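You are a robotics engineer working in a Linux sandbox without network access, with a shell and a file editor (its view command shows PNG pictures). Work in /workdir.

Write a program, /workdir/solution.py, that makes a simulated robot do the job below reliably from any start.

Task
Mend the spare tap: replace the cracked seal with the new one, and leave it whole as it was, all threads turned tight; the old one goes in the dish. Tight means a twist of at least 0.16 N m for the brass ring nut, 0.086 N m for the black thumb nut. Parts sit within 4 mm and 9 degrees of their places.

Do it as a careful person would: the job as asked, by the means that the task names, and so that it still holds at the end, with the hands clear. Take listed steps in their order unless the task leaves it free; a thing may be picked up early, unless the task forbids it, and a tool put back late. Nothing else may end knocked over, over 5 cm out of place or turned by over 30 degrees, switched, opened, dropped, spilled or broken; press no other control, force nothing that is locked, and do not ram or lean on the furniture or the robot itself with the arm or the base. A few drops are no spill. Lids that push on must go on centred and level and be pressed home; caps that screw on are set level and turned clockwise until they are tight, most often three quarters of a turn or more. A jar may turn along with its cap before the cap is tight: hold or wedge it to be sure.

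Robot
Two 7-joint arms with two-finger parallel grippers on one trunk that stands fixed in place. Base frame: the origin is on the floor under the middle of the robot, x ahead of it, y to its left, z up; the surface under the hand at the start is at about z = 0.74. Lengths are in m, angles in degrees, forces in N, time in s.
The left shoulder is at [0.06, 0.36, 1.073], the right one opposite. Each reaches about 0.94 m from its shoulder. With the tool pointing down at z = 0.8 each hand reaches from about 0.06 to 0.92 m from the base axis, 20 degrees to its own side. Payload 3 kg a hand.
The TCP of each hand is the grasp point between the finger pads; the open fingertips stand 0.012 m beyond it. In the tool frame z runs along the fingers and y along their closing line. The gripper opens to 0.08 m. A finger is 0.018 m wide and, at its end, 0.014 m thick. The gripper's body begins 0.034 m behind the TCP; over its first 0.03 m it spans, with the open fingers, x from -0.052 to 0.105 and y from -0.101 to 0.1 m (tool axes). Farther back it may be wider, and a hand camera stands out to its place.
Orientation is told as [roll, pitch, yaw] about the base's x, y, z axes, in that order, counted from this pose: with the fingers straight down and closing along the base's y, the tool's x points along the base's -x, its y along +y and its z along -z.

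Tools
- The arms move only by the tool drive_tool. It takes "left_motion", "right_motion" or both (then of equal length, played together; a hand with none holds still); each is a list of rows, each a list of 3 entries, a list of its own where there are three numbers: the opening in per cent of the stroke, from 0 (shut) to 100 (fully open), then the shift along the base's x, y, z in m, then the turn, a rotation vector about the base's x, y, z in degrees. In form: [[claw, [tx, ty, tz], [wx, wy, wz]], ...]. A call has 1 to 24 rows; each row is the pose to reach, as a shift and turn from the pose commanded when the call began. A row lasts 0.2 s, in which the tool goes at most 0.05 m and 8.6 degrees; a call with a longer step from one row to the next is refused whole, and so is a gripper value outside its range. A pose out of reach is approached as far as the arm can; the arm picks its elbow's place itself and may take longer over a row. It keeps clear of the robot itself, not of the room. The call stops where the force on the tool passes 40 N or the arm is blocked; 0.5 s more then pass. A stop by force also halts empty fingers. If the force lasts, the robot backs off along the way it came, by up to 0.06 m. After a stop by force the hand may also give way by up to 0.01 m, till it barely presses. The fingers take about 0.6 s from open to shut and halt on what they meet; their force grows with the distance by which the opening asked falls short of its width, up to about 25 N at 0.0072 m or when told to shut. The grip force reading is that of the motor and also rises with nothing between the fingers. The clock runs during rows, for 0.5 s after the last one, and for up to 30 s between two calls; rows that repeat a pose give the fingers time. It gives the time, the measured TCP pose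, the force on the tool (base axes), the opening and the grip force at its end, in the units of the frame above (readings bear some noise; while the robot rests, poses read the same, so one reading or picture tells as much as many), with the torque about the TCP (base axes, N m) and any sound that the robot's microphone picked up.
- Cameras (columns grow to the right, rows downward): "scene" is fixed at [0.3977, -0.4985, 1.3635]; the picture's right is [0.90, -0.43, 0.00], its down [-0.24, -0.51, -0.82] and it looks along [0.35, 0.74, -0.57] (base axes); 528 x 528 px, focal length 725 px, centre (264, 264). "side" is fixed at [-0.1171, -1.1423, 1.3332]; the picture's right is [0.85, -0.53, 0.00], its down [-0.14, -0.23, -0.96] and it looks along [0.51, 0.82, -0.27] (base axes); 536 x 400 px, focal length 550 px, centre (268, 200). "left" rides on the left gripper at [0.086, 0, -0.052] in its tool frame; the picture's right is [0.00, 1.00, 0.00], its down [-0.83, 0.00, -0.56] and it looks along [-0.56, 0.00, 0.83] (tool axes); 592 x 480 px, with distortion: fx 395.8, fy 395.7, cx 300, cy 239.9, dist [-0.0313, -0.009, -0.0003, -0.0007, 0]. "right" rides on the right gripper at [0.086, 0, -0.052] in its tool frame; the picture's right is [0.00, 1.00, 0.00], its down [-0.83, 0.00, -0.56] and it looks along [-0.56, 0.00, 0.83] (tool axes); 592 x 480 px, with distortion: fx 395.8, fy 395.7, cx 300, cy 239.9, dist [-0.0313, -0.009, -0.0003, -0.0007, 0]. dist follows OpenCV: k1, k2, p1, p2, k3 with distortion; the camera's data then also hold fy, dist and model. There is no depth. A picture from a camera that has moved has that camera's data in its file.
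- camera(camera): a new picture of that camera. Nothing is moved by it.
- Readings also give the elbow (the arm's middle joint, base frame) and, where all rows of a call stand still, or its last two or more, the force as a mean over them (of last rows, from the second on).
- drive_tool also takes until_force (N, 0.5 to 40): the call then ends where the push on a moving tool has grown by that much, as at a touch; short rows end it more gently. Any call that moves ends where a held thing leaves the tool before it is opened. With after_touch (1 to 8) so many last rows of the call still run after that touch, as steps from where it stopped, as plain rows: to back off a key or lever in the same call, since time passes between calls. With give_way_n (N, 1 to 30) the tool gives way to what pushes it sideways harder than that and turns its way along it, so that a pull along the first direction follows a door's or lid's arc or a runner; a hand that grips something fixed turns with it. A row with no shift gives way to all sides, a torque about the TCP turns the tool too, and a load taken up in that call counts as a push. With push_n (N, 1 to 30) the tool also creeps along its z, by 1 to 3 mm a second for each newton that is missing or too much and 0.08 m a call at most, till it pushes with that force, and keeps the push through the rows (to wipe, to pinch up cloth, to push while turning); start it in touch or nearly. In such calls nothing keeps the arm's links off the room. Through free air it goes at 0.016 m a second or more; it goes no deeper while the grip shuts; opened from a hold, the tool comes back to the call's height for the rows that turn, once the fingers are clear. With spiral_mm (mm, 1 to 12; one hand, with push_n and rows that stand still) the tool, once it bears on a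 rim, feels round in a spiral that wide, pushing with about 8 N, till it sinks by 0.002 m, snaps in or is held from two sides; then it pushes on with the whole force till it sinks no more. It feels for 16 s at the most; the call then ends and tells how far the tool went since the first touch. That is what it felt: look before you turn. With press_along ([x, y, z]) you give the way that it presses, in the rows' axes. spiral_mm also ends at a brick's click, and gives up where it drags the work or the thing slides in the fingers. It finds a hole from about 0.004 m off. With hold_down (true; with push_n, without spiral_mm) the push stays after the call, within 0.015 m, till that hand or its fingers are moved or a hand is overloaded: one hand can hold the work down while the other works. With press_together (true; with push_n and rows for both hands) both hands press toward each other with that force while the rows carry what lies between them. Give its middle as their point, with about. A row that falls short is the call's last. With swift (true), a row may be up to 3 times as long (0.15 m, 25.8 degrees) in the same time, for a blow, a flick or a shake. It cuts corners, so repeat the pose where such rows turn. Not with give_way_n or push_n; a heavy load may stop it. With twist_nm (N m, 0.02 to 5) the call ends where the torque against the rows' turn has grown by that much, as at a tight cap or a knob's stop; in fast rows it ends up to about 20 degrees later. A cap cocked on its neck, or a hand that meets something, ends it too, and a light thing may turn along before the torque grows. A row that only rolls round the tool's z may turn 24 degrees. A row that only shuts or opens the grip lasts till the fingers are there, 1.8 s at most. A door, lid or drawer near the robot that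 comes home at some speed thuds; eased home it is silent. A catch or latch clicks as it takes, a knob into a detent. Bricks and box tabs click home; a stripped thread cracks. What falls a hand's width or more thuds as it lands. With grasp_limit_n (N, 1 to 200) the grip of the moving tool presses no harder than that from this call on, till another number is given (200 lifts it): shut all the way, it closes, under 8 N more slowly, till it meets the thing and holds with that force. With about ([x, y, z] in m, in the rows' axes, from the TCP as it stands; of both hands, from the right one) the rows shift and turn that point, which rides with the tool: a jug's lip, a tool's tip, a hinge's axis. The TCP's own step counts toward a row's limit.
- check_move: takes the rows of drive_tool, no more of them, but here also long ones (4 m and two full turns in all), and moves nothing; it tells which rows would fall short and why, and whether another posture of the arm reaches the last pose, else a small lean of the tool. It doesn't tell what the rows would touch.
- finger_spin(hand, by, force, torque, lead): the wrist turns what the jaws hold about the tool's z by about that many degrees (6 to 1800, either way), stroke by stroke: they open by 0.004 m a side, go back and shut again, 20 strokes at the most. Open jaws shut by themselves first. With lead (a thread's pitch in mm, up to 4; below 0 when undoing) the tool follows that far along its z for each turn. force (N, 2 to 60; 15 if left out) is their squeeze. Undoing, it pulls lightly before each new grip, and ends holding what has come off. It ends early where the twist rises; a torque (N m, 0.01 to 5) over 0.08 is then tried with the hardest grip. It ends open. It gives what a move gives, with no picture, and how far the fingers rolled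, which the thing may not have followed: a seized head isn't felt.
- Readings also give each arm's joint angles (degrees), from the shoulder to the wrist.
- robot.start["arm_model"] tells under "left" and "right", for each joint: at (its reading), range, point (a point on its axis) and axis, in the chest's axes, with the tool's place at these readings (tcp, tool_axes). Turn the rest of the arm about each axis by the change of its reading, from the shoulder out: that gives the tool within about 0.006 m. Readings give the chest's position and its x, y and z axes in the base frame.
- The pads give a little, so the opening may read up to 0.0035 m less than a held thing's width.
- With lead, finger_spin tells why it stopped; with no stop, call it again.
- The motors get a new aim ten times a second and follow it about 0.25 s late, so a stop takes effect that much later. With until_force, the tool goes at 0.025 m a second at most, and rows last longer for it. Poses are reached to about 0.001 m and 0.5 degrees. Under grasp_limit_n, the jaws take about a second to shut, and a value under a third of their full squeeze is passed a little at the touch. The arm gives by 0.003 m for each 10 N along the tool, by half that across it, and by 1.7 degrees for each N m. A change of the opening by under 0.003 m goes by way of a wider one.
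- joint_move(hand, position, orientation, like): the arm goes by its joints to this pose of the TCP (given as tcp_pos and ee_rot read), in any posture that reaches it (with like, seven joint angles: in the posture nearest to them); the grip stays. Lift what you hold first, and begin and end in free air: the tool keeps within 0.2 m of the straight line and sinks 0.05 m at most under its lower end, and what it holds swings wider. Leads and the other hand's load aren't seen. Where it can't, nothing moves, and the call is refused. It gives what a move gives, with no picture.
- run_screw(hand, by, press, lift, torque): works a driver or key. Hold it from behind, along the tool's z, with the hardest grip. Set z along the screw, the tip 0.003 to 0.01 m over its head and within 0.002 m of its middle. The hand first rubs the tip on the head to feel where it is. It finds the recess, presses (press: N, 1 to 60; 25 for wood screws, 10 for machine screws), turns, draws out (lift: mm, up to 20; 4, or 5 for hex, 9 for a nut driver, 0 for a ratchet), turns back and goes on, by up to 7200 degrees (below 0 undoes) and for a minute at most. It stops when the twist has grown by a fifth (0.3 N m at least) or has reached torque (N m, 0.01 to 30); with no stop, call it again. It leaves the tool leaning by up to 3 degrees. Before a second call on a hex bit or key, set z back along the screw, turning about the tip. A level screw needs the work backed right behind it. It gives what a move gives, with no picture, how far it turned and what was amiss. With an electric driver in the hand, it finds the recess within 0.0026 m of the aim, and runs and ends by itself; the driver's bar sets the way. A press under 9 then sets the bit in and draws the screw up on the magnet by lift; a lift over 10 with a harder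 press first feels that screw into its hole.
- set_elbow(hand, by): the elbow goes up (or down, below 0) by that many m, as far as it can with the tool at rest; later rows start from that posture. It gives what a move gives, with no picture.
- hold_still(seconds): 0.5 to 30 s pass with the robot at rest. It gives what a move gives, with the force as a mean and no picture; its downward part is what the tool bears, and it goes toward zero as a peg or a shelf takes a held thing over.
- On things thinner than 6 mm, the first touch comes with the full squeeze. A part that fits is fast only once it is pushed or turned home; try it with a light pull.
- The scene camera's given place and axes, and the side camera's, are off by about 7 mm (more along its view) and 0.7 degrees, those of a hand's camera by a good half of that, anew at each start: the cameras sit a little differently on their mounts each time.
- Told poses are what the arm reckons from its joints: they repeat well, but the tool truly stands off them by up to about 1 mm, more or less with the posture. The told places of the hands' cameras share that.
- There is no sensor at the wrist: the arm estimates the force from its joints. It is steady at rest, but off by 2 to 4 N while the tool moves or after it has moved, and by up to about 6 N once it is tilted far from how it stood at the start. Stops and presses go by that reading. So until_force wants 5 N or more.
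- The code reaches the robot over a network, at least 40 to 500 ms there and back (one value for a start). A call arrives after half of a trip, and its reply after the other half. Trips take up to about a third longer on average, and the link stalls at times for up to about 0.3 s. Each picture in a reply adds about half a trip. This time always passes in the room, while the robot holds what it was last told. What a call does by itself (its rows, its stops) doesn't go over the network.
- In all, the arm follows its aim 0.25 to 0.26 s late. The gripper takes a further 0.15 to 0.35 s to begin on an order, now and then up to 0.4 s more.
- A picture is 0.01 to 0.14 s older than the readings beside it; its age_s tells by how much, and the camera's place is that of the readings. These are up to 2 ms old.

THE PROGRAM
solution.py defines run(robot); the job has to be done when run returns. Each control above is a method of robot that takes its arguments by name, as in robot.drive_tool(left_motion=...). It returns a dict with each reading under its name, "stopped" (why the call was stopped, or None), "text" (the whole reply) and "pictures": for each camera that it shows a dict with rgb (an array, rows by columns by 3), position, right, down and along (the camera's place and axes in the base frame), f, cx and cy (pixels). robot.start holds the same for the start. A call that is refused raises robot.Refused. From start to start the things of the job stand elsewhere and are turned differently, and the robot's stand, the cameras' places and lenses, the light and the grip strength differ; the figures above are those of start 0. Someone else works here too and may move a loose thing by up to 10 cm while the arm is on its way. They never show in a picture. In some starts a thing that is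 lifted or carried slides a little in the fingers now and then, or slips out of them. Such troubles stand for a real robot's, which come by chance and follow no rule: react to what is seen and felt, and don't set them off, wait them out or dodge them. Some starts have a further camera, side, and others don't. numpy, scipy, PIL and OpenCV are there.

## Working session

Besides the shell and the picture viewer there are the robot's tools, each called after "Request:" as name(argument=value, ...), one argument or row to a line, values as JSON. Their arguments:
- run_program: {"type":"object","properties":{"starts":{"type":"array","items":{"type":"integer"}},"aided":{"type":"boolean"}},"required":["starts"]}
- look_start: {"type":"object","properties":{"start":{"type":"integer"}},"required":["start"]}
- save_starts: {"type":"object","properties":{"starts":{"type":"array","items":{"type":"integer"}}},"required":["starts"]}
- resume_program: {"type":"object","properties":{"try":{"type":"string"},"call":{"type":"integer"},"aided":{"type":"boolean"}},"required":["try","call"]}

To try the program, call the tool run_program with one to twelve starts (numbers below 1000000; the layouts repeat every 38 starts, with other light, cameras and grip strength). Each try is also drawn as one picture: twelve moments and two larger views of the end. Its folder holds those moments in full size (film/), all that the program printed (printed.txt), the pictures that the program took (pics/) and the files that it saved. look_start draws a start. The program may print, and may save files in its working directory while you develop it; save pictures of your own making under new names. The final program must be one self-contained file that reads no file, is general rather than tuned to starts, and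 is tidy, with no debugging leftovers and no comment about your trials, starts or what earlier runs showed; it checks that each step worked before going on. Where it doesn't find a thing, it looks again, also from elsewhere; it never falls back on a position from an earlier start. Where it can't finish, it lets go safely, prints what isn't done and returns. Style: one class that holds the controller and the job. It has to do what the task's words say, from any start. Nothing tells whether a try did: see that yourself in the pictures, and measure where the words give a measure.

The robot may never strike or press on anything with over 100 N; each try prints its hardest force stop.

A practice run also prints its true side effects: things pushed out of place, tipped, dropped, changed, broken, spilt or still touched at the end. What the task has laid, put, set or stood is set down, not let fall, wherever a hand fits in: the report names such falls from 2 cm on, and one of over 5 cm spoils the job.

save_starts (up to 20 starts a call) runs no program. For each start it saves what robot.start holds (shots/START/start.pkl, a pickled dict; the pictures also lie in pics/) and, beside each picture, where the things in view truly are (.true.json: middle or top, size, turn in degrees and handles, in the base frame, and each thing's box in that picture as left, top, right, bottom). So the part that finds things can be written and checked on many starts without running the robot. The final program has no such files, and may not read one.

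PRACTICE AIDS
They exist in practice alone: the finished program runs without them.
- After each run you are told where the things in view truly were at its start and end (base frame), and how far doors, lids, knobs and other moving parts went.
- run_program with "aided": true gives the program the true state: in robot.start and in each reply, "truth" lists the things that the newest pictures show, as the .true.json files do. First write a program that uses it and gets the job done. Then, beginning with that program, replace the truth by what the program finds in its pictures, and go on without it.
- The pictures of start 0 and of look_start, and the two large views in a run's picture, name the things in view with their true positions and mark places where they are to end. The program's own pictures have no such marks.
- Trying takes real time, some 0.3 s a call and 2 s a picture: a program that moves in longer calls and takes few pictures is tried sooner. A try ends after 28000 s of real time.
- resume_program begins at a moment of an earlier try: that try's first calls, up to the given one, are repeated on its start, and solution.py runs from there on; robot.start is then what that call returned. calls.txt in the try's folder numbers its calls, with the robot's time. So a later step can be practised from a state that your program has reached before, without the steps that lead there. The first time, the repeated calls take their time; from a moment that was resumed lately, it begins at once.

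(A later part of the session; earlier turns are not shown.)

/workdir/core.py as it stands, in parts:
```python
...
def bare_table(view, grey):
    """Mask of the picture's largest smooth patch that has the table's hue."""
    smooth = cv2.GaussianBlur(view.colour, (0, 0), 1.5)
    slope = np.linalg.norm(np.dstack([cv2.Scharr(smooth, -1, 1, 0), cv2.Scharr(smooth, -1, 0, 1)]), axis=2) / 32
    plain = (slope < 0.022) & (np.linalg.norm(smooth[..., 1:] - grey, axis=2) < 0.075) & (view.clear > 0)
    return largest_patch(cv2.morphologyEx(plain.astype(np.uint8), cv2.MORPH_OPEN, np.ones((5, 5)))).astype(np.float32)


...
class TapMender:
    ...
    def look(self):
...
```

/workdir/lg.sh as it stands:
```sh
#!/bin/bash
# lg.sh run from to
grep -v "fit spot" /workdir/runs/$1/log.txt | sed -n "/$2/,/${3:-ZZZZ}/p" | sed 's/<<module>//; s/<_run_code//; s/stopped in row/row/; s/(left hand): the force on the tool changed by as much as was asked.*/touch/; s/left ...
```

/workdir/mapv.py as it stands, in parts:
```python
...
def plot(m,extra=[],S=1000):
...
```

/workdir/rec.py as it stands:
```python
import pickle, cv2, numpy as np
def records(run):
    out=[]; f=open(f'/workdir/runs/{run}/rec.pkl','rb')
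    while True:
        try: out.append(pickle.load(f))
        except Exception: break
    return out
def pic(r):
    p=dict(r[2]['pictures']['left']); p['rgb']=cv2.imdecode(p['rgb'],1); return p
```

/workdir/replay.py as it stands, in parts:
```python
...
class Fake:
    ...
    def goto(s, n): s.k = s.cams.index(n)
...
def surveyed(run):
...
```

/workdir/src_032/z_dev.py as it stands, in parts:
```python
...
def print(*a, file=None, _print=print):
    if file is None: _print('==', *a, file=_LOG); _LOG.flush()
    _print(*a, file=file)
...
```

View /workdir/tmp.png

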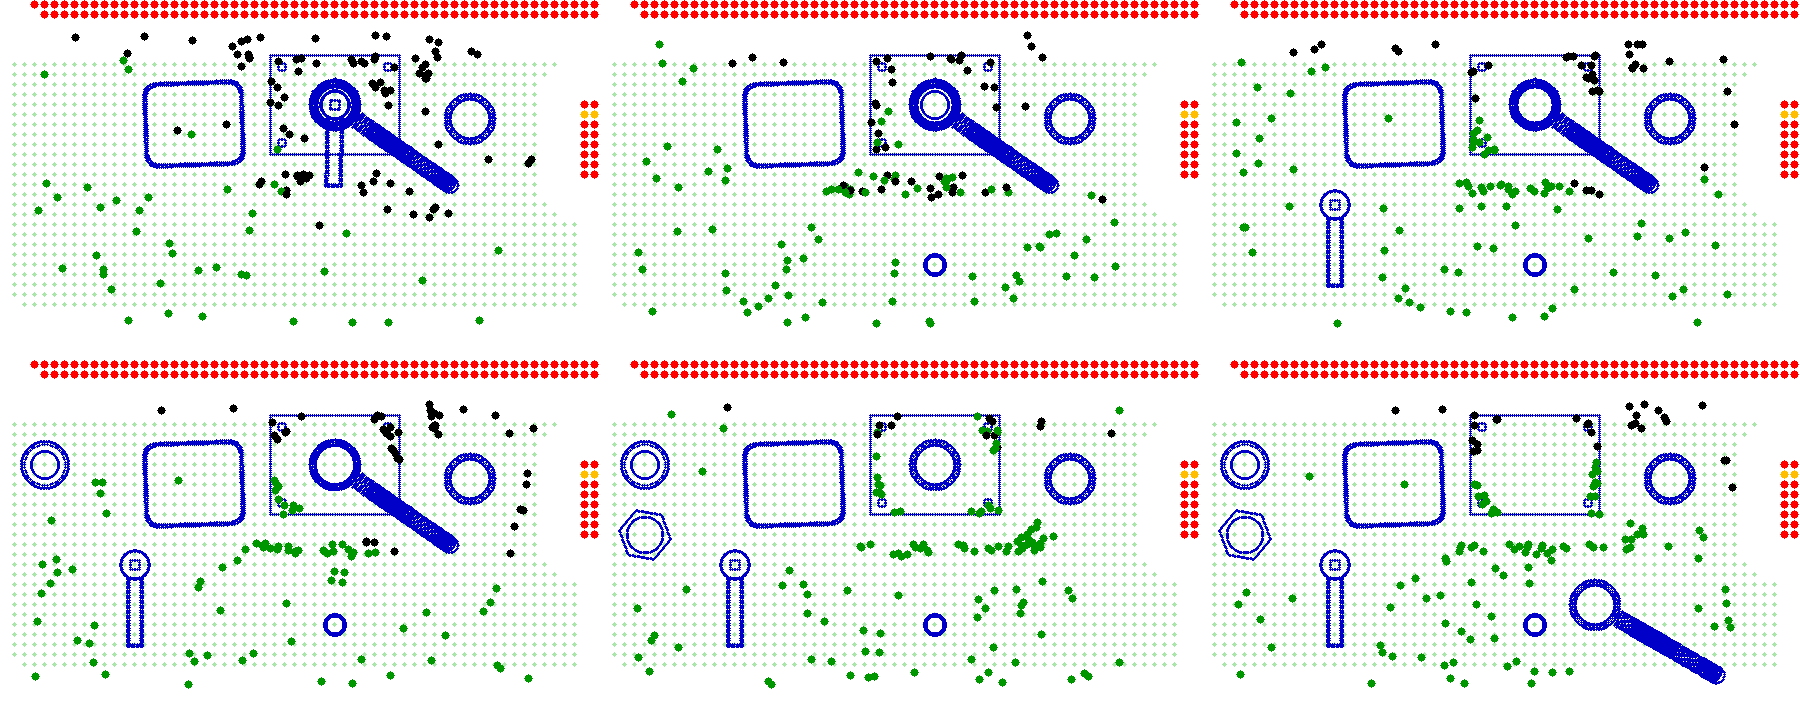

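Request:
run_program(
  starts=[3,22,0,19,39,42,45,47,49,50,58,61],
  aided=true,
)

```text
start 3: the program ran to its end; ended at 1286 s after 312 calls; force stops 0; side effects: none; picture: runs/033_start3/film.png
truly, at the start (base frame, m): new seal middle [0.716, -0.037, 0.744], turned 103.0 degrees; swivel spout middle [0.759, 0.063, 0.814], turned -125.0 degrees; chrome handle middle [0.761, 0.115, 0.858], turned -90.0 degrees; brass ring nut middle [0.795, 0.115, 0.832], turned -90.0 degrees; chrome dome middle [0.795, 0.115, 0.845], turned -90.0 degrees; black thumb nut middle [0.795, 0.115, 0.871], turned -90.0 degrees; cracked seal middle [0.795, 0.115, 0.775], turned -90.0 degrees; dish inside top [0.741, 0.275, 0.744], turned -109.0 degrees; short siphon middle [0.76, -0.17, 0.827], turned -90.0 degrees; air valve middle [0.64, -0.19, 0.756], turned -90.0 degrees; wooden valve holder middle [0.64, -0.19, 0.748], turned -90.0 degrees; neck gasket middle [0.635, -0.285, 0.747], turned -90.0 degrees; pump chamber middle [0.725, -0.27, 0.764], turned -90.0 degrees; wooden siphon holder middle [0.76, -0.17, 0.77], turned -90.0 degrees; flask spout middle [0.616, -0.405, 0.751], turned -170.0 degrees; dish middle [0.741, 0.275, 0.751], turned -109.0 degrees
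truly, at the end (base frame, m): new seal middle [0.795, 0.115, 0.776], turned 176.0 degrees; swivel spout middle [0.759, 0.063, 0.813], turned -125.0 degrees; chrome handle middle [0.761, 0.115, 0.858], turned -91.0 degrees; brass ring nut middle [0.795, 0.115, 0.832], turned -153.0 degrees; chrome dome middle [0.795, 0.115, 0.845], turned -75.0 degrees; black thumb nut middle [0.795, 0.115, 0.871], turned -13.0 degrees; cracked seal middle [0.739, 0.274, 0.748], turned -102.0 degrees; dish inside top [0.741, 0.275, 0.744], turned -109.0 degrees; dish middle [0.741, 0.275, 0.751], turned -109.0 degrees; flask spout middle [0.616, -0.405, 0.751], turned -170.0 degrees; neck gasket middle [0.635, -0.285, 0.747], turned -90.0 degrees; small pump flask middle [0.76, -0.423, 0.817], turned -90.0 degrees
find the tap
plan where to lay the parts
take off the thumb nut
take off the handle
take off the dome
take off the ring nut
take off the spout
take off the old seal
put the old seal in the dish
fit the new seal
fit the spout
fit the ring nut
fit the dome
fit the handle
fit the thumb nut
see that the old seal is still in the dish
The tap is mended.
real 1906s cpu 69s sim 1286s calls 312

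start 22: the program ran to its end; ended at 745 s after 155 calls; force stops 0; side effects: none; picture: runs/033_start22/film.png
truly, at the start (base frame, m): new seal middle [0.725, -0.034, 0.744], turned 31.0 degrees; swivel spout middle [0.759, 0.063, 0.814], turned -125.0 degrees; chrome handle middle [0.761, 0.115, 0.858], turned -90.0 degrees; brass ring nut middle [0.795, 0.115, 0.832], turned -90.0 degrees; chrome dome middle [0.795, 0.115, 0.845], turned -90.0 degrees; black thumb nut middle [0.795, 0.115, 0.871], turned -90.0 degrees; cracked seal middle [0.795, 0.115, 0.775], turned -90.0 degrees; dish inside top [0.785, 0.282, 0.744], turned -77.0 degrees; short siphon middle [0.76, -0.17, 0.827], turned -90.0 degrees; air valve middle [0.64, -0.19, 0.756], turned -90.0 degrees; pump chamber middle [0.725, -0.27, 0.764], turned -90.0 degrees; wooden valve holder middle [0.64, -0.19, 0.748], turned -90.0 degrees; neck gasket middle [0.635, -0.285, 0.747], turned -90.0 degrees; wooden siphon holder middle [0.76, -0.17, 0.77], turned -90.0 degrees; small pump flask middle [0.76, -0.423, 0.817], turned -90.0 degrees; flask leaflet middle [0.957, -0.245, 0.883], turned -90.0 degrees
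truly, at the end (base frame, m): new seal middle [0.725, -0.034, 0.744], turned 31.0 degrees; swivel spout middle [0.594, 0.003, 0.774], turned -100.0 degrees; chrome handle middle [0.682, 0.397, 0.746], turned -110.0 degrees; brass ring nut middle [0.595, 0.325, 0.746], turned 150.0 degrees; chrome dome middle [0.675, 0.106, 0.746], turned -110.0 degrees; black thumb nut middle [0.675, 0.295, 0.747], turned -35.0 degrees; cracked seal middle [0.795, 0.115, 0.775], turned -90.0 degrees; dish inside top [0.785, 0.282, 0.744], turned -77.0 degrees; flask spout middle [0.616, -0.405, 0.751], turned -170.0 degrees; dish middle [0.785, 0.282, 0.751], turned -77.0 degrees; neck gasket middle [0.635, -0.285, 0.747], turned -90.0 degrees; small pump flask middle [0.76, -0.423, 0.817], turned -90.0 degrees
truly, parts that move: door lever turns from 0 (shut) to 40 (open) degrees: -0 at the start, -0 to -0 on the way, -0 at the end
find the tap
plan where to lay the parts
take off the thumb nut
take off the handle
take off the dome
take off the ring nut
take off the spout
take off the old seal
  the fingers shut at 37 mm, not on the old seal
  the fingers shut at 37 mm, not on the old seal
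  the fingers shut at 37 mm, not on the old seal
  the fingers shut at 37 mm, not on the old seal
  the fingers shut at 37 mm, not on the old seal
  the fingers shut at 37 mm, not on the old seal
Not done: take off the old seal; put the old seal in the dish; fit the new seal; fit the spout; fit the ring nut; fit the dome; fit the handle; fit the thumb nut; see that the old seal is still in the dish
real 1133s cpu 58s sim 745s calls 155

start 0: the program ran to its end; ended at 1363 s after 337 calls; force stops 0; side effects: none; picture: runs/033_start0/film.png
truly, at the start (base frame, m): new seal middle [0.781, -0.02, 0.744], turned -22.0 degrees; swivel spout middle [0.759, 0.063, 0.814], turned -125.0 degrees; chrome handle middle [0.761, 0.115, 0.858], turned -90.0 degrees; brass ring nut middle [0.795, 0.115, 0.832], turned -90.0 degrees; chrome dome middle [0.795, 0.115, 0.845], turned -90.0 degrees; black thumb nut middle [0.795, 0.115, 0.871], turned -90.0 degrees; cracked seal middle [0.795, 0.115, 0.775], turned -90.0 degrees; dish inside top [0.776, 0.256, 0.744], turned -88.0 degrees; short siphon middle [0.76, -0.17, 0.827], turned -90.0 degrees; air valve middle [0.64, -0.19, 0.756], turned -90.0 degrees; wooden valve holder middle [0.64, -0.19, 0.748], turned -90.0 degrees; wooden siphon holder middle [0.76, -0.17, 0.77], turned -90.0 degrees; pump chamber middle [0.725, -0.27, 0.764], turned -90.0 degrees; neck gasket middle [0.635, -0.285, 0.747], turned -90.0 degrees; dish middle [0.776, 0.256, 0.751], turned -88.0 degrees
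truly, at the end (base frame, m): new seal middle [0.795, 0.115, 0.776], turned 48.0 degrees; swivel spout middle [0.759, 0.063, 0.813], turned -125.0 degrees; chrome handle middle [0.761, 0.115, 0.858], turned -91.0 degrees; brass ring nut middle [0.795, 0.115, 0.832], turned -153.0 degrees; chrome dome middle [0.795, 0.115, 0.845], turned -97.0 degrees; black thumb nut middle [0.795, 0.115, 0.871], turned -12.0 degrees; cracked seal middle [0.774, 0.254, 0.748], turned -59.0 degrees; dish inside top [0.776, 0.255, 0.744], turned -88.0 degrees; flask spout middle [0.616, -0.405, 0.751], turned -170.0 degrees; dish middle [0.776, 0.255, 0.751], turned -88.0 degrees; neck gasket middle [0.635, -0.285, 0.747], turned -90.0 degrees; small pump flask middle [0.76, -0.423, 0.817], turned -90.0 degrees
truly, parts that move: door lever turns from 0 (shut) to 40 (open) degrees: -0 at the start, -0 to -0 on the way, -0 at the end
find the tap
plan where to lay the parts
take off the thumb nut
take off the handle
take off the dome
take off the ring nut
  the ring nut slipped out of the fingers
take off the spout
take off the old seal
put the old seal in the dish
fit the new seal
  the fingers shut at 0 mm, not on the new seal
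fit the spout
fit the ring nut
fit the dome
fit the handle
fit the thumb nut
see that the old seal is still in the dish
The tap is mended.
real 1935s cpu 76s sim 1363s calls 337

start 19: the program ran to its end; ended at 1320 s after 312 calls; force stops 0; side effects: none; picture: runs/033_start19/film.png
truly, at the start (base frame, m): new seal middle [0.671, 0.068, 0.744], turned -119.0 degrees; swivel spout middle [0.759, 0.063, 0.814], turned -125.0 degrees; chrome handle middle [0.761, 0.115, 0.858], turned -90.0 degrees; brass ring nut middle [0.795, 0.115, 0.832], turned -90.0 degrees; chrome dome middle [0.795, 0.115, 0.845], turned -90.0 degrees; black thumb nut middle [0.795, 0.115, 0.871], turned -90.0 degrees; cracked seal middle [0.795, 0.115, 0.775], turned -90.0 degrees; dish inside top [0.703, 0.275, 0.744], turned 60.0 degrees; short siphon middle [0.76, -0.17, 0.827], turned -90.0 degrees; air valve middle [0.64, -0.19, 0.756], turned -90.0 degrees; door lever middle [0.489, 0.772, 1.021], turned to -0.0 degrees (shut 0.0, open 40.0); wooden valve holder middle [0.64, -0.19, 0.748], turned -90.0 degrees; dish middle [0.703, 0.275, 0.751], turned 60.0 degrees; neck gasket middle [0.635, -0.285, 0.747], turned -90.0 degrees
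truly, at the end (base frame, m): new seal middle [0.795, 0.115, 0.776], turned -81.0 degrees; swivel spout middle [0.758, 0.064, 0.813], turned -126.0 degrees; chrome handle middle [0.761, 0.115, 0.858], turned -90.0 degrees; brass ring nut middle [0.795, 0.115, 0.832], turned -153.0 degrees; chrome dome middle [0.795, 0.115, 0.845], turned -90.0 degrees; black thumb nut middle [0.795, 0.115, 0.871], turned -40.0 degrees; cracked seal middle [0.7, 0.276, 0.748], turned -118.0 degrees; dish inside top [0.703, 0.275, 0.744], turned 60.0 degrees; dish middle [0.703, 0.275, 0.751], turned 60.0 degrees; flask spout middle [0.616, -0.405, 0.751], turned -170.0 degrees; neck gasket middle [0.635, -0.285, 0.747], turned -90.0 degrees; small pump flask middle [0.76, -0.423, 0.817], turned -90.0 degrees
truly, parts that move: door lever turns from 0 (shut) to 40 (open) degrees: -0 at the start, -0 to -0 on the way, -0 at the end
find the tap
plan where to lay the parts
take off the thumb nut
take off the handle
take off the dome
take off the ring nut
take off the spout
take off the old seal
put the old seal in the dish
fit the new seal
fit the spout
fit the ring nut
fit the dome
fit the handle
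fit the thumb nut
see that the old seal is still in the dish
The tap is mended.
real 1904s cpu 69s sim 1320s calls 312

start 39: the program ran to its end; ended at 1268 s after 310 calls; force stops 0; side effects: none; picture: runs/033_start39/film.png
truly, at the start (base frame, m): new seal middle [0.685, 0.039, 0.744], turned -109.0 degrees; swivel spout middle [0.759, 0.063, 0.814], turned -125.0 degrees; chrome handle middle [0.761, 0.115, 0.858], turned -90.0 degrees; brass ring nut middle [0.795, 0.115, 0.832], turned -90.0 degrees; chrome dome middle [0.795, 0.115, 0.845], turned -90.0 degrees; black thumb nut middle [0.795, 0.115, 0.871], turned -90.0 degrees; cracked seal middle [0.795, 0.115, 0.775], turned -90.0 degrees; dish inside top [0.705, 0.261, 0.744], turned -68.0 degrees; short siphon middle [0.76, -0.17, 0.827], turned -90.0 degrees; air valve middle [0.64, -0.19, 0.756], turned -90.0 degrees; wooden valve holder middle [0.64, -0.19, 0.748], turned -90.0 degrees; pump chamber middle [0.725, -0.27, 0.764], turned -90.0 degrees; neck gasket middle [0.635, -0.285, 0.747], turned -90.0 degrees; wooden siphon holder middle [0.76, -0.17, 0.77], turned -90.0 degrees; dish middle [0.705, 0.261, 0.751], turned -68.0 degrees; small pump flask middle [0.76, -0.424, 0.817], turned -90.0 degrees
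truly, at the end (base frame, m): new seal middle [0.795, 0.114, 0.776], turned -137.0 degrees; swivel spout middle [0.759, 0.063, 0.813], turned -125.0 degrees; chrome handle middle [0.761, 0.115, 0.858], turned -90.0 degrees; brass ring nut middle [0.795, 0.115, 0.832], turned 30.0 degrees; chrome dome middle [0.795, 0.115, 0.845], turned -90.0 degrees; black thumb nut middle [0.795, 0.115, 0.871], turned -26.0 degrees; cracked seal middle [0.708, 0.263, 0.748], turned 110.0 degrees; dish inside top [0.706, 0.261, 0.744], turned -68.0 degrees; dish middle [0.706, 0.261, 0.751], turned -68.0 degrees; flask spout middle [0.616, -0.405, 0.751], turned -170.0 degrees; neck gasket middle [0.635, -0.285, 0.747], turned -90.0 degrees; small pump flask middle [0.76, -0.424, 0.817], turned -90.0 degrees
truly, parts that move: door lever turns from 0 (shut) to 40 (open) degrees: -0 at the start, -0 to -0 on the way, -0 at the end
find the tap
plan where to lay the parts
take off the thumb nut
take off the handle
take off the dome
take off the ring nut
take off the spout
take off the old seal
put the old seal in the dish
fit the new seal
fit the spout
fit the ring nut
fit the dome
fit the handle
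fit the thumb nut
see that the old seal is still in the dish
The tap is mended.
real 1876s cpu 69s sim 1268s calls 310

start 42: the program ran to its end; ended at 1274 s after 310 calls; force stops 0; side effects: none; picture: runs/033_start42/film.png
truly, at the start (base frame, m): new seal middle [0.677, 0.324, 0.744], turned 15.0 degrees; swivel spout middle [0.759, 0.113, 0.814], turned -125.0 degrees; chrome handle middle [0.761, 0.165, 0.858], turned -90.0 degrees; brass ring nut middle [0.795, 0.165, 0.832], turned -90.0 degrees; chrome dome middle [0.795, 0.165, 0.845], turned -90.0 degrees; black thumb nut middle [0.795, 0.165, 0.871], turned -90.0 degrees; cracked seal middle [0.795, 0.165, 0.775], turned -90.0 degrees; dish inside top [0.797, 0.308, 0.744], turned -88.0 degrees; short siphon middle [0.76, -0.12, 0.827], turned -90.0 degrees; air valve middle [0.64, -0.14, 0.756], turned -90.0 degrees; wooden valve holder middle [0.64, -0.14, 0.748], turned -90.0 degrees; neck gasket middle [0.635, -0.235, 0.747], turned -90.0 degrees; pump chamber middle [0.725, -0.22, 0.764], turned -90.0 degrees; wooden siphon holder middle [0.76, -0.12, 0.77], turned -90.0 degrees
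truly, at the end (base frame, m): new seal middle [0.795, 0.165, 0.776], turned -27.0 degrees; swivel spout middle [0.758, 0.113, 0.813], turned -126.0 degrees; chrome handle middle [0.761, 0.165, 0.858], turned -91.0 degrees; brass ring nut middle [0.795, 0.165, 0.832], turned 29.0 degrees; chrome dome middle [0.795, 0.165, 0.845], turned -100.0 degrees; black thumb nut middle [0.795, 0.165, 0.871], turned -25.0 degrees; cracked seal middle [0.793, 0.306, 0.748], turned -73.0 degrees; dish inside top [0.797, 0.308, 0.744], turned -88.0 degrees; flask spout middle [0.616, -0.355, 0.751], turned -170.0 degrees; dish middle [0.797, 0.308, 0.751], turned -88.0 degrees; red plunger middle [0.645, -0.56, 0.752], turned -90.0 degrees; small pump flask middle [0.76, -0.374, 0.817], turned -90.0 degrees; pump bellows middle [0.71, -0.48, 0.76], turned -90.0 degrees
truly, parts that move: door lever turns from 0 (shut) to 40 (open) degrees: -0 at the start, -0 to -0 on the way, -0 at the end
find the tap
plan where to lay the parts
take off the thumb nut
take off the handle
take off the dome
take off the ring nut
take off the spout
take off the old seal
put the old seal in the dish
fit the new seal
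fit the spout
fit the ring nut
fit the dome
fit the handle
fit the thumb nut
see that the old seal is still in the dish
The tap is mended.
real 1857s cpu 70s sim 1274s calls 310

start 45: the program ran to its end; ended at 1354 s after 309 calls; force stops 0; side effects: none; picture: runs/033_start45/film.png
truly, at the start (base frame, m): new seal middle [0.75, -0.009, 0.744], turned 17.0 degrees; swivel spout middle [0.759, 0.063, 0.814], turned -125.0 degrees; chrome handle middle [0.761, 0.115, 0.858], turned -90.0 degrees; brass ring nut middle [0.795, 0.115, 0.832], turned -90.0 degrees; chrome dome middle [0.795, 0.115, 0.845], turned -90.0 degrees; black thumb nut middle [0.795, 0.115, 0.871], turned -90.0 degrees; cracked seal middle [0.795, 0.115, 0.775], turned -90.0 degrees; dish inside top [0.748, 0.287, 0.744], turned -91.0 degrees; short siphon middle [0.76, -0.17, 0.827], turned -90.0 degrees; air valve middle [0.64, -0.19, 0.756], turned -90.0 degrees; dish middle [0.748, 0.287, 0.751], turned -91.0 degrees; wooden valve holder middle [0.64, -0.19, 0.748], turned -90.0 degrees; pump chamber middle [0.725, -0.27, 0.764], turned -90.0 degrees; neck gasket middle [0.635, -0.285, 0.747], turned -90.0 degrees; wooden siphon holder middle [0.76, -0.17, 0.77], turned -90.0 degrees; small pump flask middle [0.76, -0.423, 0.817], turned -90.0 degrees
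truly, at the end (base frame, m): new seal middle [0.795, 0.115, 0.776], turned -109.0 degrees; swivel spout middle [0.758, 0.064, 0.813], turned -126.0 degrees; chrome handle middle [0.761, 0.115, 0.858], turned -91.0 degrees; brass ring nut middle [0.795, 0.115, 0.832], turned 29.0 degrees; chrome dome middle [0.795, 0.115, 0.846], turned -90.0 degrees; black thumb nut middle [0.795, 0.115, 0.871], turned -16.0 degrees; cracked seal middle [0.744, 0.285, 0.748], turned -137.0 degrees; dish inside top [0.748, 0.287, 0.744], turned -91.0 degrees; dish middle [0.748, 0.287, 0.751], turned -91.0 degrees; flask spout middle [0.616, -0.405, 0.751], turned -170.0 degrees; neck gasket middle [0.635, -0.285, 0.747], turned -90.0 degrees; small pump flask middle [0.76, -0.423, 0.817], turned -90.0 degrees
truly, parts that move: door lever turns from 0 (shut) to 40 (open) degrees: -0 at the start, -0 to -0 on the way, -0 at the end
find the tap
plan where to lay the parts
take off the thumb nut
take off the handle
take off the dome
take off the ring nut
take off the spout
take off the old seal
put the old seal in the dish
fit the new seal
fit the spout
fit the ring nut
fit the dome
fit the handle
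fit the thumb nut
see that the old seal is still in the dish
The tap is mended.
real 1933s cpu 71s sim 1354s calls 309

start 47: the program ran to its end; ended at 851 s after 210 calls; force stops 0; side effects: mt nut on the floor; picture: runs/033_start47/film.png
truly, at the start (base frame, m): new seal middle [0.64, -0.045, 0.744], turned 178.0 degrees; swivel spout middle [0.759, 0.063, 0.814], turned -125.0 degrees; chrome handle middle [0.761, 0.115, 0.858], turned -90.0 degrees; brass ring nut middle [0.795, 0.115, 0.832], turned -90.0 degrees; chrome dome middle [0.795, 0.115, 0.845], turned -90.0 degrees; black thumb nut middle [0.795, 0.115, 0.871], turned -90.0 degrees; cracked seal middle [0.795, 0.115, 0.775], turned -90.0 degrees; dish inside top [0.756, 0.261, 0.744], turned -102.0 degrees; short siphon middle [0.76, -0.17, 0.827], turned -90.0 degrees; dish middle [0.756, 0.261, 0.751], turned -102.0 degrees; air valve middle [0.64, -0.19, 0.756], turned -90.0 degrees; wooden siphon holder middle [0.76, -0.17, 0.77], turned -90.0 degrees; wooden valve holder middle [0.64, -0.19, 0.748], turned -90.0 degrees; pump chamber middle [0.725, -0.27, 0.764], turned -90.0 degrees; tap leaflet middle [0.945, 0.209, 0.883], turned -86.0 degrees; neck gasket middle [0.635, -0.285, 0.747], turned -90.0 degrees
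truly, at the end (base frame, m): new seal middle [0.64, -0.045, 0.744], turned 178.0 degrees; swivel spout middle [0.759, 0.063, 0.814], turned -125.0 degrees; chrome handle middle [0.57, 0.115, 0.746], turned -90.0 degrees; brass ring nut middle [0.8, 0.497, 0.006], turned 74.0 degrees; chrome dome middle [0.634, 0.055, 0.746], turned -130.0 degrees; black thumb nut middle [0.664, 0.244, 0.747], turned -36.0 degrees; cracked seal middle [0.795, 0.115, 0.775], turned -90.0 degrees; dish inside top [0.756, 0.261, 0.744], turned -102.0 degrees; flask spout middle [0.616, -0.405, 0.751], turned -170.0 degrees; dish middle [0.756, 0.261, 0.751], turned -102.0 degrees; neck gasket middle [0.635, -0.285, 0.747], turned -90.0 degrees; small pump flask middle [0.76, -0.424, 0.817], turned -90.0 degrees
truly, parts that move: door lever turns from 0 (shut) to 40 (open) degrees: -0 at the start, -0 to -0 on the way, -0 at the end
find the tap
plan where to lay the parts
take off the thumb nut
take off the handle
take off the dome
take off the ring nut
  the ring nut is nowhere to be seen
  the ring nut is nowhere to be seen
  the ring nut is nowhere to be seen
  the ring nut is nowhere to be seen
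  the ring nut is nowhere to be seen
  the ring nut is nowhere to be seen
Not done: take off the ring nut; take off the spout; take off the old seal; put the old seal in the dish; fit the new seal; fit the spout; fit the ring nut; fit the dome; fit the handle; fit the thumb nut; see that the old seal is still in the dish
real 1332s cpu 101s sim 851s calls 210

start 49: the program ran to its end; ended at 1285 s after 323 calls; force stops 0; side effects: none; picture: runs/033_start49/film.png
truly, at the start (base frame, m): new seal middle [0.641, 0.006, 0.744], turned 87.0 degrees; swivel spout middle [0.759, 0.063, 0.814], turned -125.0 degrees; chrome handle middle [0.761, 0.115, 0.858], turned -90.0 degrees; brass ring nut middle [0.795, 0.115, 0.832], turned -90.0 degrees; chrome dome middle [0.795, 0.115, 0.845], turned -90.0 degrees; black thumb nut middle [0.795, 0.115, 0.871], turned -90.0 degrees; cracked seal middle [0.795, 0.115, 0.775], turned -90.0 degrees; dish inside top [0.664, 0.128, 0.744], turned 163.0 degrees; short siphon middle [0.76, -0.17, 0.827], turned -90.0 degrees; air valve middle [0.64, -0.19, 0.756], turned -90.0 degrees; wooden valve holder middle [0.64, -0.19, 0.748], turned -90.0 degrees; neck gasket middle [0.635, -0.285, 0.747], turned -90.0 degrees; pump chamber middle [0.725, -0.27, 0.764], turned -90.0 degrees; wooden siphon holder middle [0.76, -0.17, 0.77], turned -90.0 degrees; flask spout middle [0.616, -0.405, 0.751], turned -170.0 degrees; small pump flask middle [0.76, -0.423, 0.817], turned -90.0 degrees
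truly, at the end (base frame, m): new seal middle [0.795, 0.115, 0.776], turned -24.0 degrees; swivel spout middle [0.758, 0.063, 0.813], turned -126.0 degrees; chrome handle middle [0.761, 0.115, 0.858], turned -91.0 degrees; brass ring nut middle [0.795, 0.115, 0.832], turned 29.0 degrees; chrome dome middle [0.795, 0.115, 0.845], turned -85.0 degrees; black thumb nut middle [0.795, 0.115, 0.871], turned -11.0 degrees; cracked seal middle [0.664, 0.125, 0.748], turned -103.0 degrees; dish inside top [0.665, 0.128, 0.744], turned 163.0 degrees; dish middle [0.665, 0.128, 0.751], turned 163.0 degrees; flask spout middle [0.616, -0.405, 0.751], turned -170.0 degrees; neck gasket middle [0.635, -0.285, 0.747], turned -90.0 degrees; small pump flask middle [0.76, -0.423, 0.817], turned -90.0 degrees
truly, parts that move: door lever turns from 0 (shut) to 40 (open) degrees: -0 at the start, -0 to -0 on the way, -0 at the end
find the tap
plan where to lay the parts
take off the thumb nut
take off the handle
take off the dome
take off the ring nut
take off the spout
take off the old seal
put the old seal in the dish
  the fingers shut at 0 mm, not on the old seal
fit the new seal
fit the spout
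fit the ring nut
fit the dome
fit the handle
fit the thumb nut
see that the old seal is still in the dish
The tap is mended.
real 1960s cpu 68s sim 1285s calls 323

start 50: the program ran to its end; ended at 1343 s after 315 calls; force stops 0; side effects: none; picture: runs/033_start50/film.png
truly, at the start (base frame, m): new seal middle [0.648, 0.192, 0.744], turned 140.0 degrees; swivel spout middle [0.759, 0.163, 0.814], turned -125.0 degrees; chrome handle middle [0.761, 0.215, 0.858], turned -90.0 degrees; brass ring nut middle [0.795, 0.215, 0.832], turned -90.0 degrees; chrome dome middle [0.795, 0.215, 0.845], turned -90.0 degrees; black thumb nut middle [0.795, 0.215, 0.871], turned -90.0 degrees; cracked seal middle [0.795, 0.215, 0.775], turned -90.0 degrees; dish inside top [0.688, 0.368, 0.744], turned -72.0 degrees; short siphon middle [0.76, -0.07, 0.827], turned -90.0 degrees; air valve middle [0.64, -0.09, 0.756], turned -90.0 degrees; wooden valve holder middle [0.64, -0.09, 0.748], turned -90.0 degrees; wooden siphon holder middle [0.76, -0.07, 0.77], turned -90.0 degrees; pump chamber middle [0.725, -0.17, 0.764], turned -90.0 degrees; neck gasket middle [0.635, -0.185, 0.747], turned -90.0 degrees; flask leaflet middle [0.957, -0.145, 0.883], turned -90.0 degrees; small pump flask middle [0.76, -0.323, 0.817], turned -90.0 degrees
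truly, at the end (base frame, m): new seal middle [0.795, 0.215, 0.775], turned 175.0 degrees; swivel spout middle [0.759, 0.162, 0.814], turned -124.0 degrees; chrome handle middle [0.761, 0.215, 0.858], turned -91.0 degrees; brass ring nut middle [0.795, 0.215, 0.832], turned -151.0 degrees; chrome dome middle [0.795, 0.215, 0.845], turned -79.0 degrees; black thumb nut middle [0.795, 0.215, 0.871], turned -22.0 degrees; cracked seal middle [0.689, 0.37, 0.748], turned 97.0 degrees; dish inside top [0.688, 0.368, 0.744], turned -72.0 degrees; dish middle [0.688, 0.368, 0.751], turned -72.0 degrees; flask spout middle [0.616, -0.305, 0.751], turned -170.0 degrees; red plunger middle [0.645, -0.51, 0.752], turned -90.0 degrees; pump bellows middle [0.71, -0.43, 0.76], turned -90.0 degrees
truly, parts that move: door lever turns from 0 (shut) to 40 (open) degrees: -0 at the start, -0 to -0 on the way, -0 at the end
find the tap
plan where to lay the parts
take off the thumb nut
take off the handle
take off the dome
take off the ring nut
take off the spout
take off the old seal
put the old seal in the dish
fit the new seal
fit the spout
fit the ring nut
fit the dome
fit the handle
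fit the thumb nut
see that the old seal is still in the dish
The tap is mended.
real 1962s cpu 66s sim 1343s calls 315

start 58: the program ran to its end; ended at 1250 s after 296 calls; force stops 0; side effects: none; picture: runs/033_start58/film.png
truly, at the start (base frame, m): new seal middle [0.661, 0.22, 0.744], turned -159.0 degrees; swivel spout middle [0.759, 0.113, 0.814], turned -125.0 degrees; chrome handle middle [0.761, 0.165, 0.858], turned -90.0 degrees; brass ring nut middle [0.795, 0.165, 0.832], turned -90.0 degrees; chrome dome middle [0.795, 0.165, 0.845], turned -90.0 degrees; black thumb nut middle [0.795, 0.165, 0.871], turned -90.0 degrees; cracked seal middle [0.795, 0.165, 0.775], turned -90.0 degrees; dish inside top [0.797, 0.363, 0.744], turned -106.0 degrees; short siphon middle [0.76, -0.12, 0.827], turned -90.0 degrees; air valve middle [0.64, -0.14, 0.756], turned -90.0 degrees; wooden valve holder middle [0.64, -0.14, 0.748], turned -90.0 degrees; door lever middle [0.489, 0.822, 1.021], turned to -0.0 degrees (shut 0.0, open 40.0); neck gasket middle [0.635, -0.235, 0.747], turned -90.0 degrees; pump chamber middle [0.725, -0.22, 0.764], turned -90.0 degrees; wooden siphon holder middle [0.76, -0.12, 0.77], turned -90.0 degrees; flask spout middle [0.616, -0.355, 0.751], turned -170.0 degrees
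truly, at the end (base frame, m): new seal middle [0.795, 0.165, 0.776], turned -161.0 degrees; swivel spout middle [0.757, 0.114, 0.813], turned -126.0 degrees; chrome handle middle [0.761, 0.165, 0.858], turned -90.0 degrees; brass ring nut middle [0.795, 0.165, 0.832], turned 29.0 degrees; chrome dome middle [0.795, 0.165, 0.845], turned 95.0 degrees; black thumb nut middle [0.795, 0.165, 0.871], turned -32.0 degrees; cracked seal middle [0.796, 0.36, 0.748], turned -80.0 degrees; dish inside top [0.797, 0.363, 0.744], turned -106.0 degrees; flask spout middle [0.616, -0.355, 0.751], turned -170.0 degrees; dish middle [0.797, 0.363, 0.751], turned -106.0 degrees; red plunger middle [0.645, -0.56, 0.752], turned -90.0 degrees; small pump flask middle [0.76, -0.373, 0.817], turned -90.0 degrees; pump bellows middle [0.71, -0.48, 0.76], turned -90.0 degrees
truly, parts that move: door lever turns from 0 (shut) to 40 (open) degrees: -0 at the start, -0 to -0 on the way, -0 at the end
find the tap
plan where to lay the parts
take off the thumb nut
take off the handle
take off the dome
take off the ring nut
take off the spout
take off the old seal
put the old seal in the dish
fit the new seal
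fit the spout
fit the ring nut
fit the dome
fit the handle
fit the thumb nut
see that the old seal is still in the dish
The tap is mended.
real 1909s cpu 67s sim 1250s calls 296

start 61: the program ran to its end; ended at 1336 s after 303 calls; force stops 0; side effects: none; picture: runs/033_start61/film.png
truly, at the start (base frame, m): new seal middle [0.606, -0.002, 0.744], turned -41.0 degrees; swivel spout middle [0.759, 0.063, 0.814], turned -125.0 degrees; chrome handle middle [0.761, 0.115, 0.858], turned -90.0 degrees; brass ring nut middle [0.795, 0.115, 0.832], turned -90.0 degrees; chrome dome middle [0.795, 0.115, 0.845], turned -90.0 degrees; black thumb nut middle [0.795, 0.115, 0.871], turned -90.0 degrees; cracked seal middle [0.795, 0.115, 0.775], turned -90.0 degrees; dish inside top [0.792, 0.273, 0.744], turned -91.0 degrees; short siphon middle [0.76, -0.17, 0.827], turned -90.0 degrees; door lever middle [0.489, 0.772, 1.021], turned to -0.0 degrees (shut 0.0, open 40.0); air valve middle [0.64, -0.19, 0.756], turned -90.0 degrees; wooden valve holder middle [0.64, -0.19, 0.748], turned -90.0 degrees; neck gasket middle [0.635, -0.285, 0.747], turned -90.0 degrees
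truly, at the end (base frame, m): new seal middle [0.795, 0.115, 0.776], turned -41.0 degrees; swivel spout middle [0.759, 0.063, 0.813], turned -124.0 degrees; chrome handle middle [0.761, 0.115, 0.858], turned -91.0 degrees; brass ring nut middle [0.795, 0.115, 0.832], turned 29.0 degrees; chrome dome middle [0.795, 0.115, 0.845], turned -90.0 degrees; black thumb nut middle [0.795, 0.115, 0.871], turned -18.0 degrees; cracked seal middle [0.789, 0.272, 0.748], turned -88.0 degrees; dish inside top [0.792, 0.273, 0.744], turned -91.0 degrees; flask spout middle [0.616, -0.405, 0.751], turned -170.0 degrees; dish middle [0.792, 0.273, 0.751], turned -91.0 degrees; neck gasket middle [0.635, -0.285, 0.747], turned -90.0 degrees; small pump flask middle [0.76, -0.423, 0.817], turned -90.0 degrees
truly, parts that move: door lever turns from 0 (shut) to 40 (open) degrees: -0 at the start, -0 to -0 on the way, -0 at the end
find the tap
plan where to lay the parts
take off the thumb nut
take off the handle
take off the dome
take off the ring nut
take off the spout
take off the old seal
put the old seal in the dish
fit the new seal
fit the spout
fit the ring nut
fit the dome
fit the handle
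fit the thumb nut
see that the old seal is still in the dish
The tap is mended.
real 2002s cpu 66s sim 1336s calls 303
```

```bash
cd /workdir; W=170 ./lg.sh 033_start22 "take off the old" "fingers shut" | head -40;  W=190 ./lg.sh 033_start47 "take off the ring" "nowhere" | grep -v "^ fit" | head -30
```

```text
== take off the old seal
#105 629s move n24 p[703.7 154.5 940.3] r[0.2 12.5 60.3] F[0 1 -0] Tz0.17 w64.6 
#106 632s move n11 p[791.9 120.5 911.2] r[-0.1 50 120] F[2 -0 -1] Tz0.08 w64.6 
#107 LOOK look<take_from_post<take
 fit match SEAL [794.2 115.7 772.1] y-0 t0.2 q0.32 d[-0 0 0.8]
 fit match SEAL [794.5 115.5 770.6] y0 t1.5 q0.31 d[0.3 -0.2 -0.7]
 fit match SEAL [794.5 115.3 776.5] y-0 t2 q0.31 d[0.3 -0.4 -0.8]
 fit match SEAL [792.7 114.2 783.7] y-0 t1.8 q0.37 d[-1.5 -1.5 0.4]
 fit match SEAL [792.5 114.7 788.4] y-0 t0.5 q0.40 d[-1.7 -1 -0.9]
 fit match SEAL [793.6 117.7 799.4] y-0.1 t5.8 q0.54 d[-0.6 2 4.1]
 fit match SEAL [793.5 117.7 801] y-0.2 t8 q0.57 d[-0.7 2 -0.3]
 fit match SEAL [793.5 117.5 804.3] y0.1 t5.2 q0.48 d[-0.8 1.9 -3]
 fit match SEAL [794.4 115.7 812.4] y-0.2 t7.3 q0.39 d[0.2 0 -0.9]
 fit match SEAL [794.1 115.7 814.3] y-0 t1.9 q0.40 d[-0.1 0.1 -5]
 fit match SEAL [795.2 113.4 824.2] y-0.1 t4.7 q0.29 d[1 -2.3 -1.1]
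 fit match SEAL [795.6 113.3 829.8] y-0 t0.9 q0.26 d[1.4 -2.3 -1.5]
 fit match SEAL [793.6 118.9 837.1] y-0 t1.7 q0.20 d[-0.6 3.2 -0.2]
 fit match SEAL [792.5 118.7 842.5] y-0 t1.5 q0.19 d[-1.7 3 -0.8]
 fit match SEAL [792 116.3 849.2] y-0 t1.8 q0.16 d[-2.3 0.6 -0.1]
 fit match SEAL [793.2 119.3 854.9] y-0 t2.7 q0.18 d[-1 3.7 -0.4]
 fit match SEAL [793.4 117.7 861.3] y-0 t2.5 q0.17 d[-0.8 2 0]
 fit match SEAL [791.7 117.1 866.8] y0 t2.9 q0.17 d[-2.5 1.4 -0.5]
 fit match SEAL [795.1 118.6 874.1] y-0 t1.4 q0.15 d[0.9 3 0.8]
#108 635s move n4 p[791.3 121.9 837.3] r[-0.2 50 119.9] F[2 -0 -1] Tz-0.04 w64.6 
#109 638s feel n6 p[791.3 121.3 816.9] r[-0.2 50 119.9] F[3 -0 -1] Tz-0.15 w64.6 
#110 639s shut n1 grasp=200 p[790.9 121.2 816.6] r[-0.1 50 119.8] F[3 -1 -1] Tz0.05 w37.4 
#111 640s set_opening n1 p[790.9 121.3 816.6] r[-0.1 50 119.8] F[3 -0 -1] Tz-0.18 w64.3 
== the fingers shut at 37 mm, not on the old seal
== Not done: take off the old seal; put the old seal in the dish; fit the new seal; fit the spout; fit the ring nut; fit the dome; fit the handle; fit the thumb nut; see 
#152 732s set_opening n1 p[790.9 121.9 817.4] r[0.1 50.1 119.9] F[2 -2 0] Tz0.12 w76.5 
#153 738s back_off<withdraw n13 until=20 p[790.6 122.3 939.7] r[0.2 50.1 120] F[0 -1 -3] Tz-0.09 w76.5 
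#154 740s set_opening<withdraw n1 p[790.6 122.2 939.8] r[0.1 50.1 119.9] F[0 -1 -2] Tz-0.10 w80 
#155 745s move n23 p[500.1 300.5 1059.5] r[-0.3 -0.2 0] F[0 -0 -0] Tz0.05 w80 
tap [794.2 115.7 740.3] y0 t0 mount [2.1 1.6 13.8] {'handle': '[794.2 115.7 852.3] y-180.1 t0', 'spout': '[794.2 115.7 780.3] y-125.1 t0'}
== real 1133s cpu 58s sim 745s calls 155
== take off the ring nut
#73 338s move n10 p[795.5 114.9 909.8] r[-0.2 -0.1 -59.9] F[-1 -1 -1] Tz0.03 w66.1 
#74 LOOK look<take_from_post<take
#75 340s move n4 p[794.9 114.9 861.6] r[-0.2 -0.1 -59.8] F[1 -2 -0] Tz0.04 w66.1 
#76 342s feel n6 p[795 115.1 841.5] r[-0.2 -0.1 -59.9] F[1 0 2] Tz0.16 w66.1 
#77 413s spin by=-1200 lead=-1.5 torqu=0.7 p[795.5 115 844.6] r[0.4 0.3 90.8] F[2 -1 0] Tz-0.08 w67.6 ['fingers rolled: -870'] 
 T ring nut [795 115 836] y61 t0 f0.83
#78 479s spin by=-1200 lead=-1.5 torqu=0.7 p[795.4 113.8 847.2] r[-0.1 0 91.1] F[2 1 0] Tz0.05 w67.6 ['fingers rolled: -720'] 
 T ring nut [795 115 839] y61 t0 f0.833
#79 542s spin by=-1200 lead=-1.5 torqu=0.7 p[795.3 114.7 855.9] r[-0.1 0.7 91.1] F[1 -0 -2] Tz-0.04 w44.5 ['fingers rolled: -720'] STOP it has come off its thread and is still held
 T ring nut [795 115 847] y61 t0 f0.841
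#80 544s shut n1 grasp=200 p[795.3 114.6 855.7] r[-0.1 0.7 91.1] F[1 -1 -2] Tz-0.04 w44.3 
#81 547s take_from_post n11 until=14 p[795.3 115.2 910.9] r[-0.2 0.7 91.1] F[-0 0 -1] Tz-0.04 w44.3 
 T ring nut [795 116 902] y61 t0 f0.896
#82 553s move n19 p[544.9 -155 830.6] r[-0.4 0 -19.5] F[0 1 -1] Tz-0.07 w44.3 
 T ring nut [545 -154 822] y-50 t1 f0.816
#83 LOOK look<set_down<park
 T ring nut [545 -155 822] y-50 t1 f0.816
#84 555s move n3 p[545.1 -155.9 780.2] r[0.2 0.7 -19.4] F[-1 -0 -0] Tz0.00 w44.3 
 T ring nut [545 -155 772] y-50 t0 f0.766
#85 557s feel n7 p[545 -155.4 754.7] r[0.2 0.7 -19.4] F[-0 -1 2] Tz0.10 w44.3 
 T ring nut [545 -155 746] y-50 t0 f0.74
#86 558s set_opening n1 p[545 -155.4 754.7] r[0.1 0.7 -19.1] F[0 -1 2] Tz0.07 w66.4 ['heard: thud'] 
 T ring nut [495 -109 59] y-107 t89 f0.031
#87 560s move n3 p[545 -155.8 830.3] r[0.1 0.6 -19.1] F[0 0 -1] Tz-0.05 w66.4 
 T ring nut [800 499 8] y77 t3 f0.001
#88 LOOK look<park<remove
 T ring nut [800 497 6] y74 t0 f0
#89 564s move n9 p[531.2 -140.2 911.3] r[-0.2 -0.2 -46.8] F[0 0 0] Tz0.01 w66.4 
#90 LOOK look<inspect<locate
```

View /workdir/runs/033_start47/film.png

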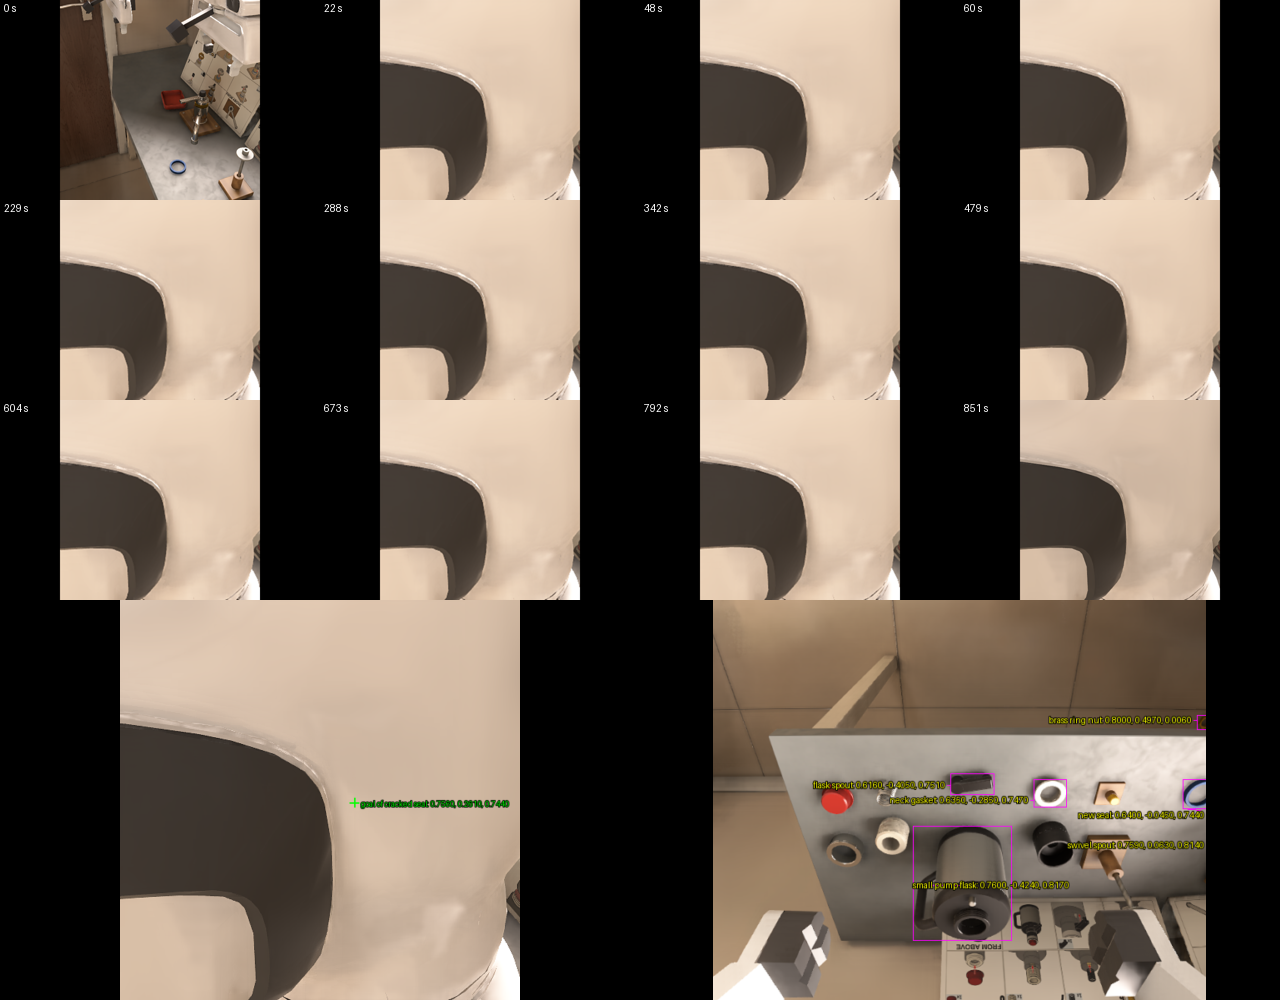

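```bash
cd /workdir && cat > t16.py <<'E'
from replay import *
from core import *
from mapv import plot
m=surveyed(sys.argv[1]); R=m.robot.R; cams=m.robot.cams; ims=[]
print(m.tap[:3,3], m.bench[:,0].min()-m.tap[0,3], m.grey)
for n in cams[1:8]:
    m.robot.goto(n); v=m.look(); im=pic(R[n])['rgb'][...,::-1].copy(); k=bare_table(v,m.grey)>0
    im[k]=(im[k]*0.7+np.array([0,76,0])).astype(np.uint8); ims.append(cv2.resize(im,(444,360)))
ims.append(cv2.resize(plot(m),(444,360)))
cv2.imwrite('tmp.png',np.vstack([np.hstack(ims[:4]),np.hstack(ims[4:])]))
E
python3 t16.py 033_start47
```

```text
[0.79502369 0.11507258 0.74000341] -0.28 [ 0.10139287 -0.00512421]
```

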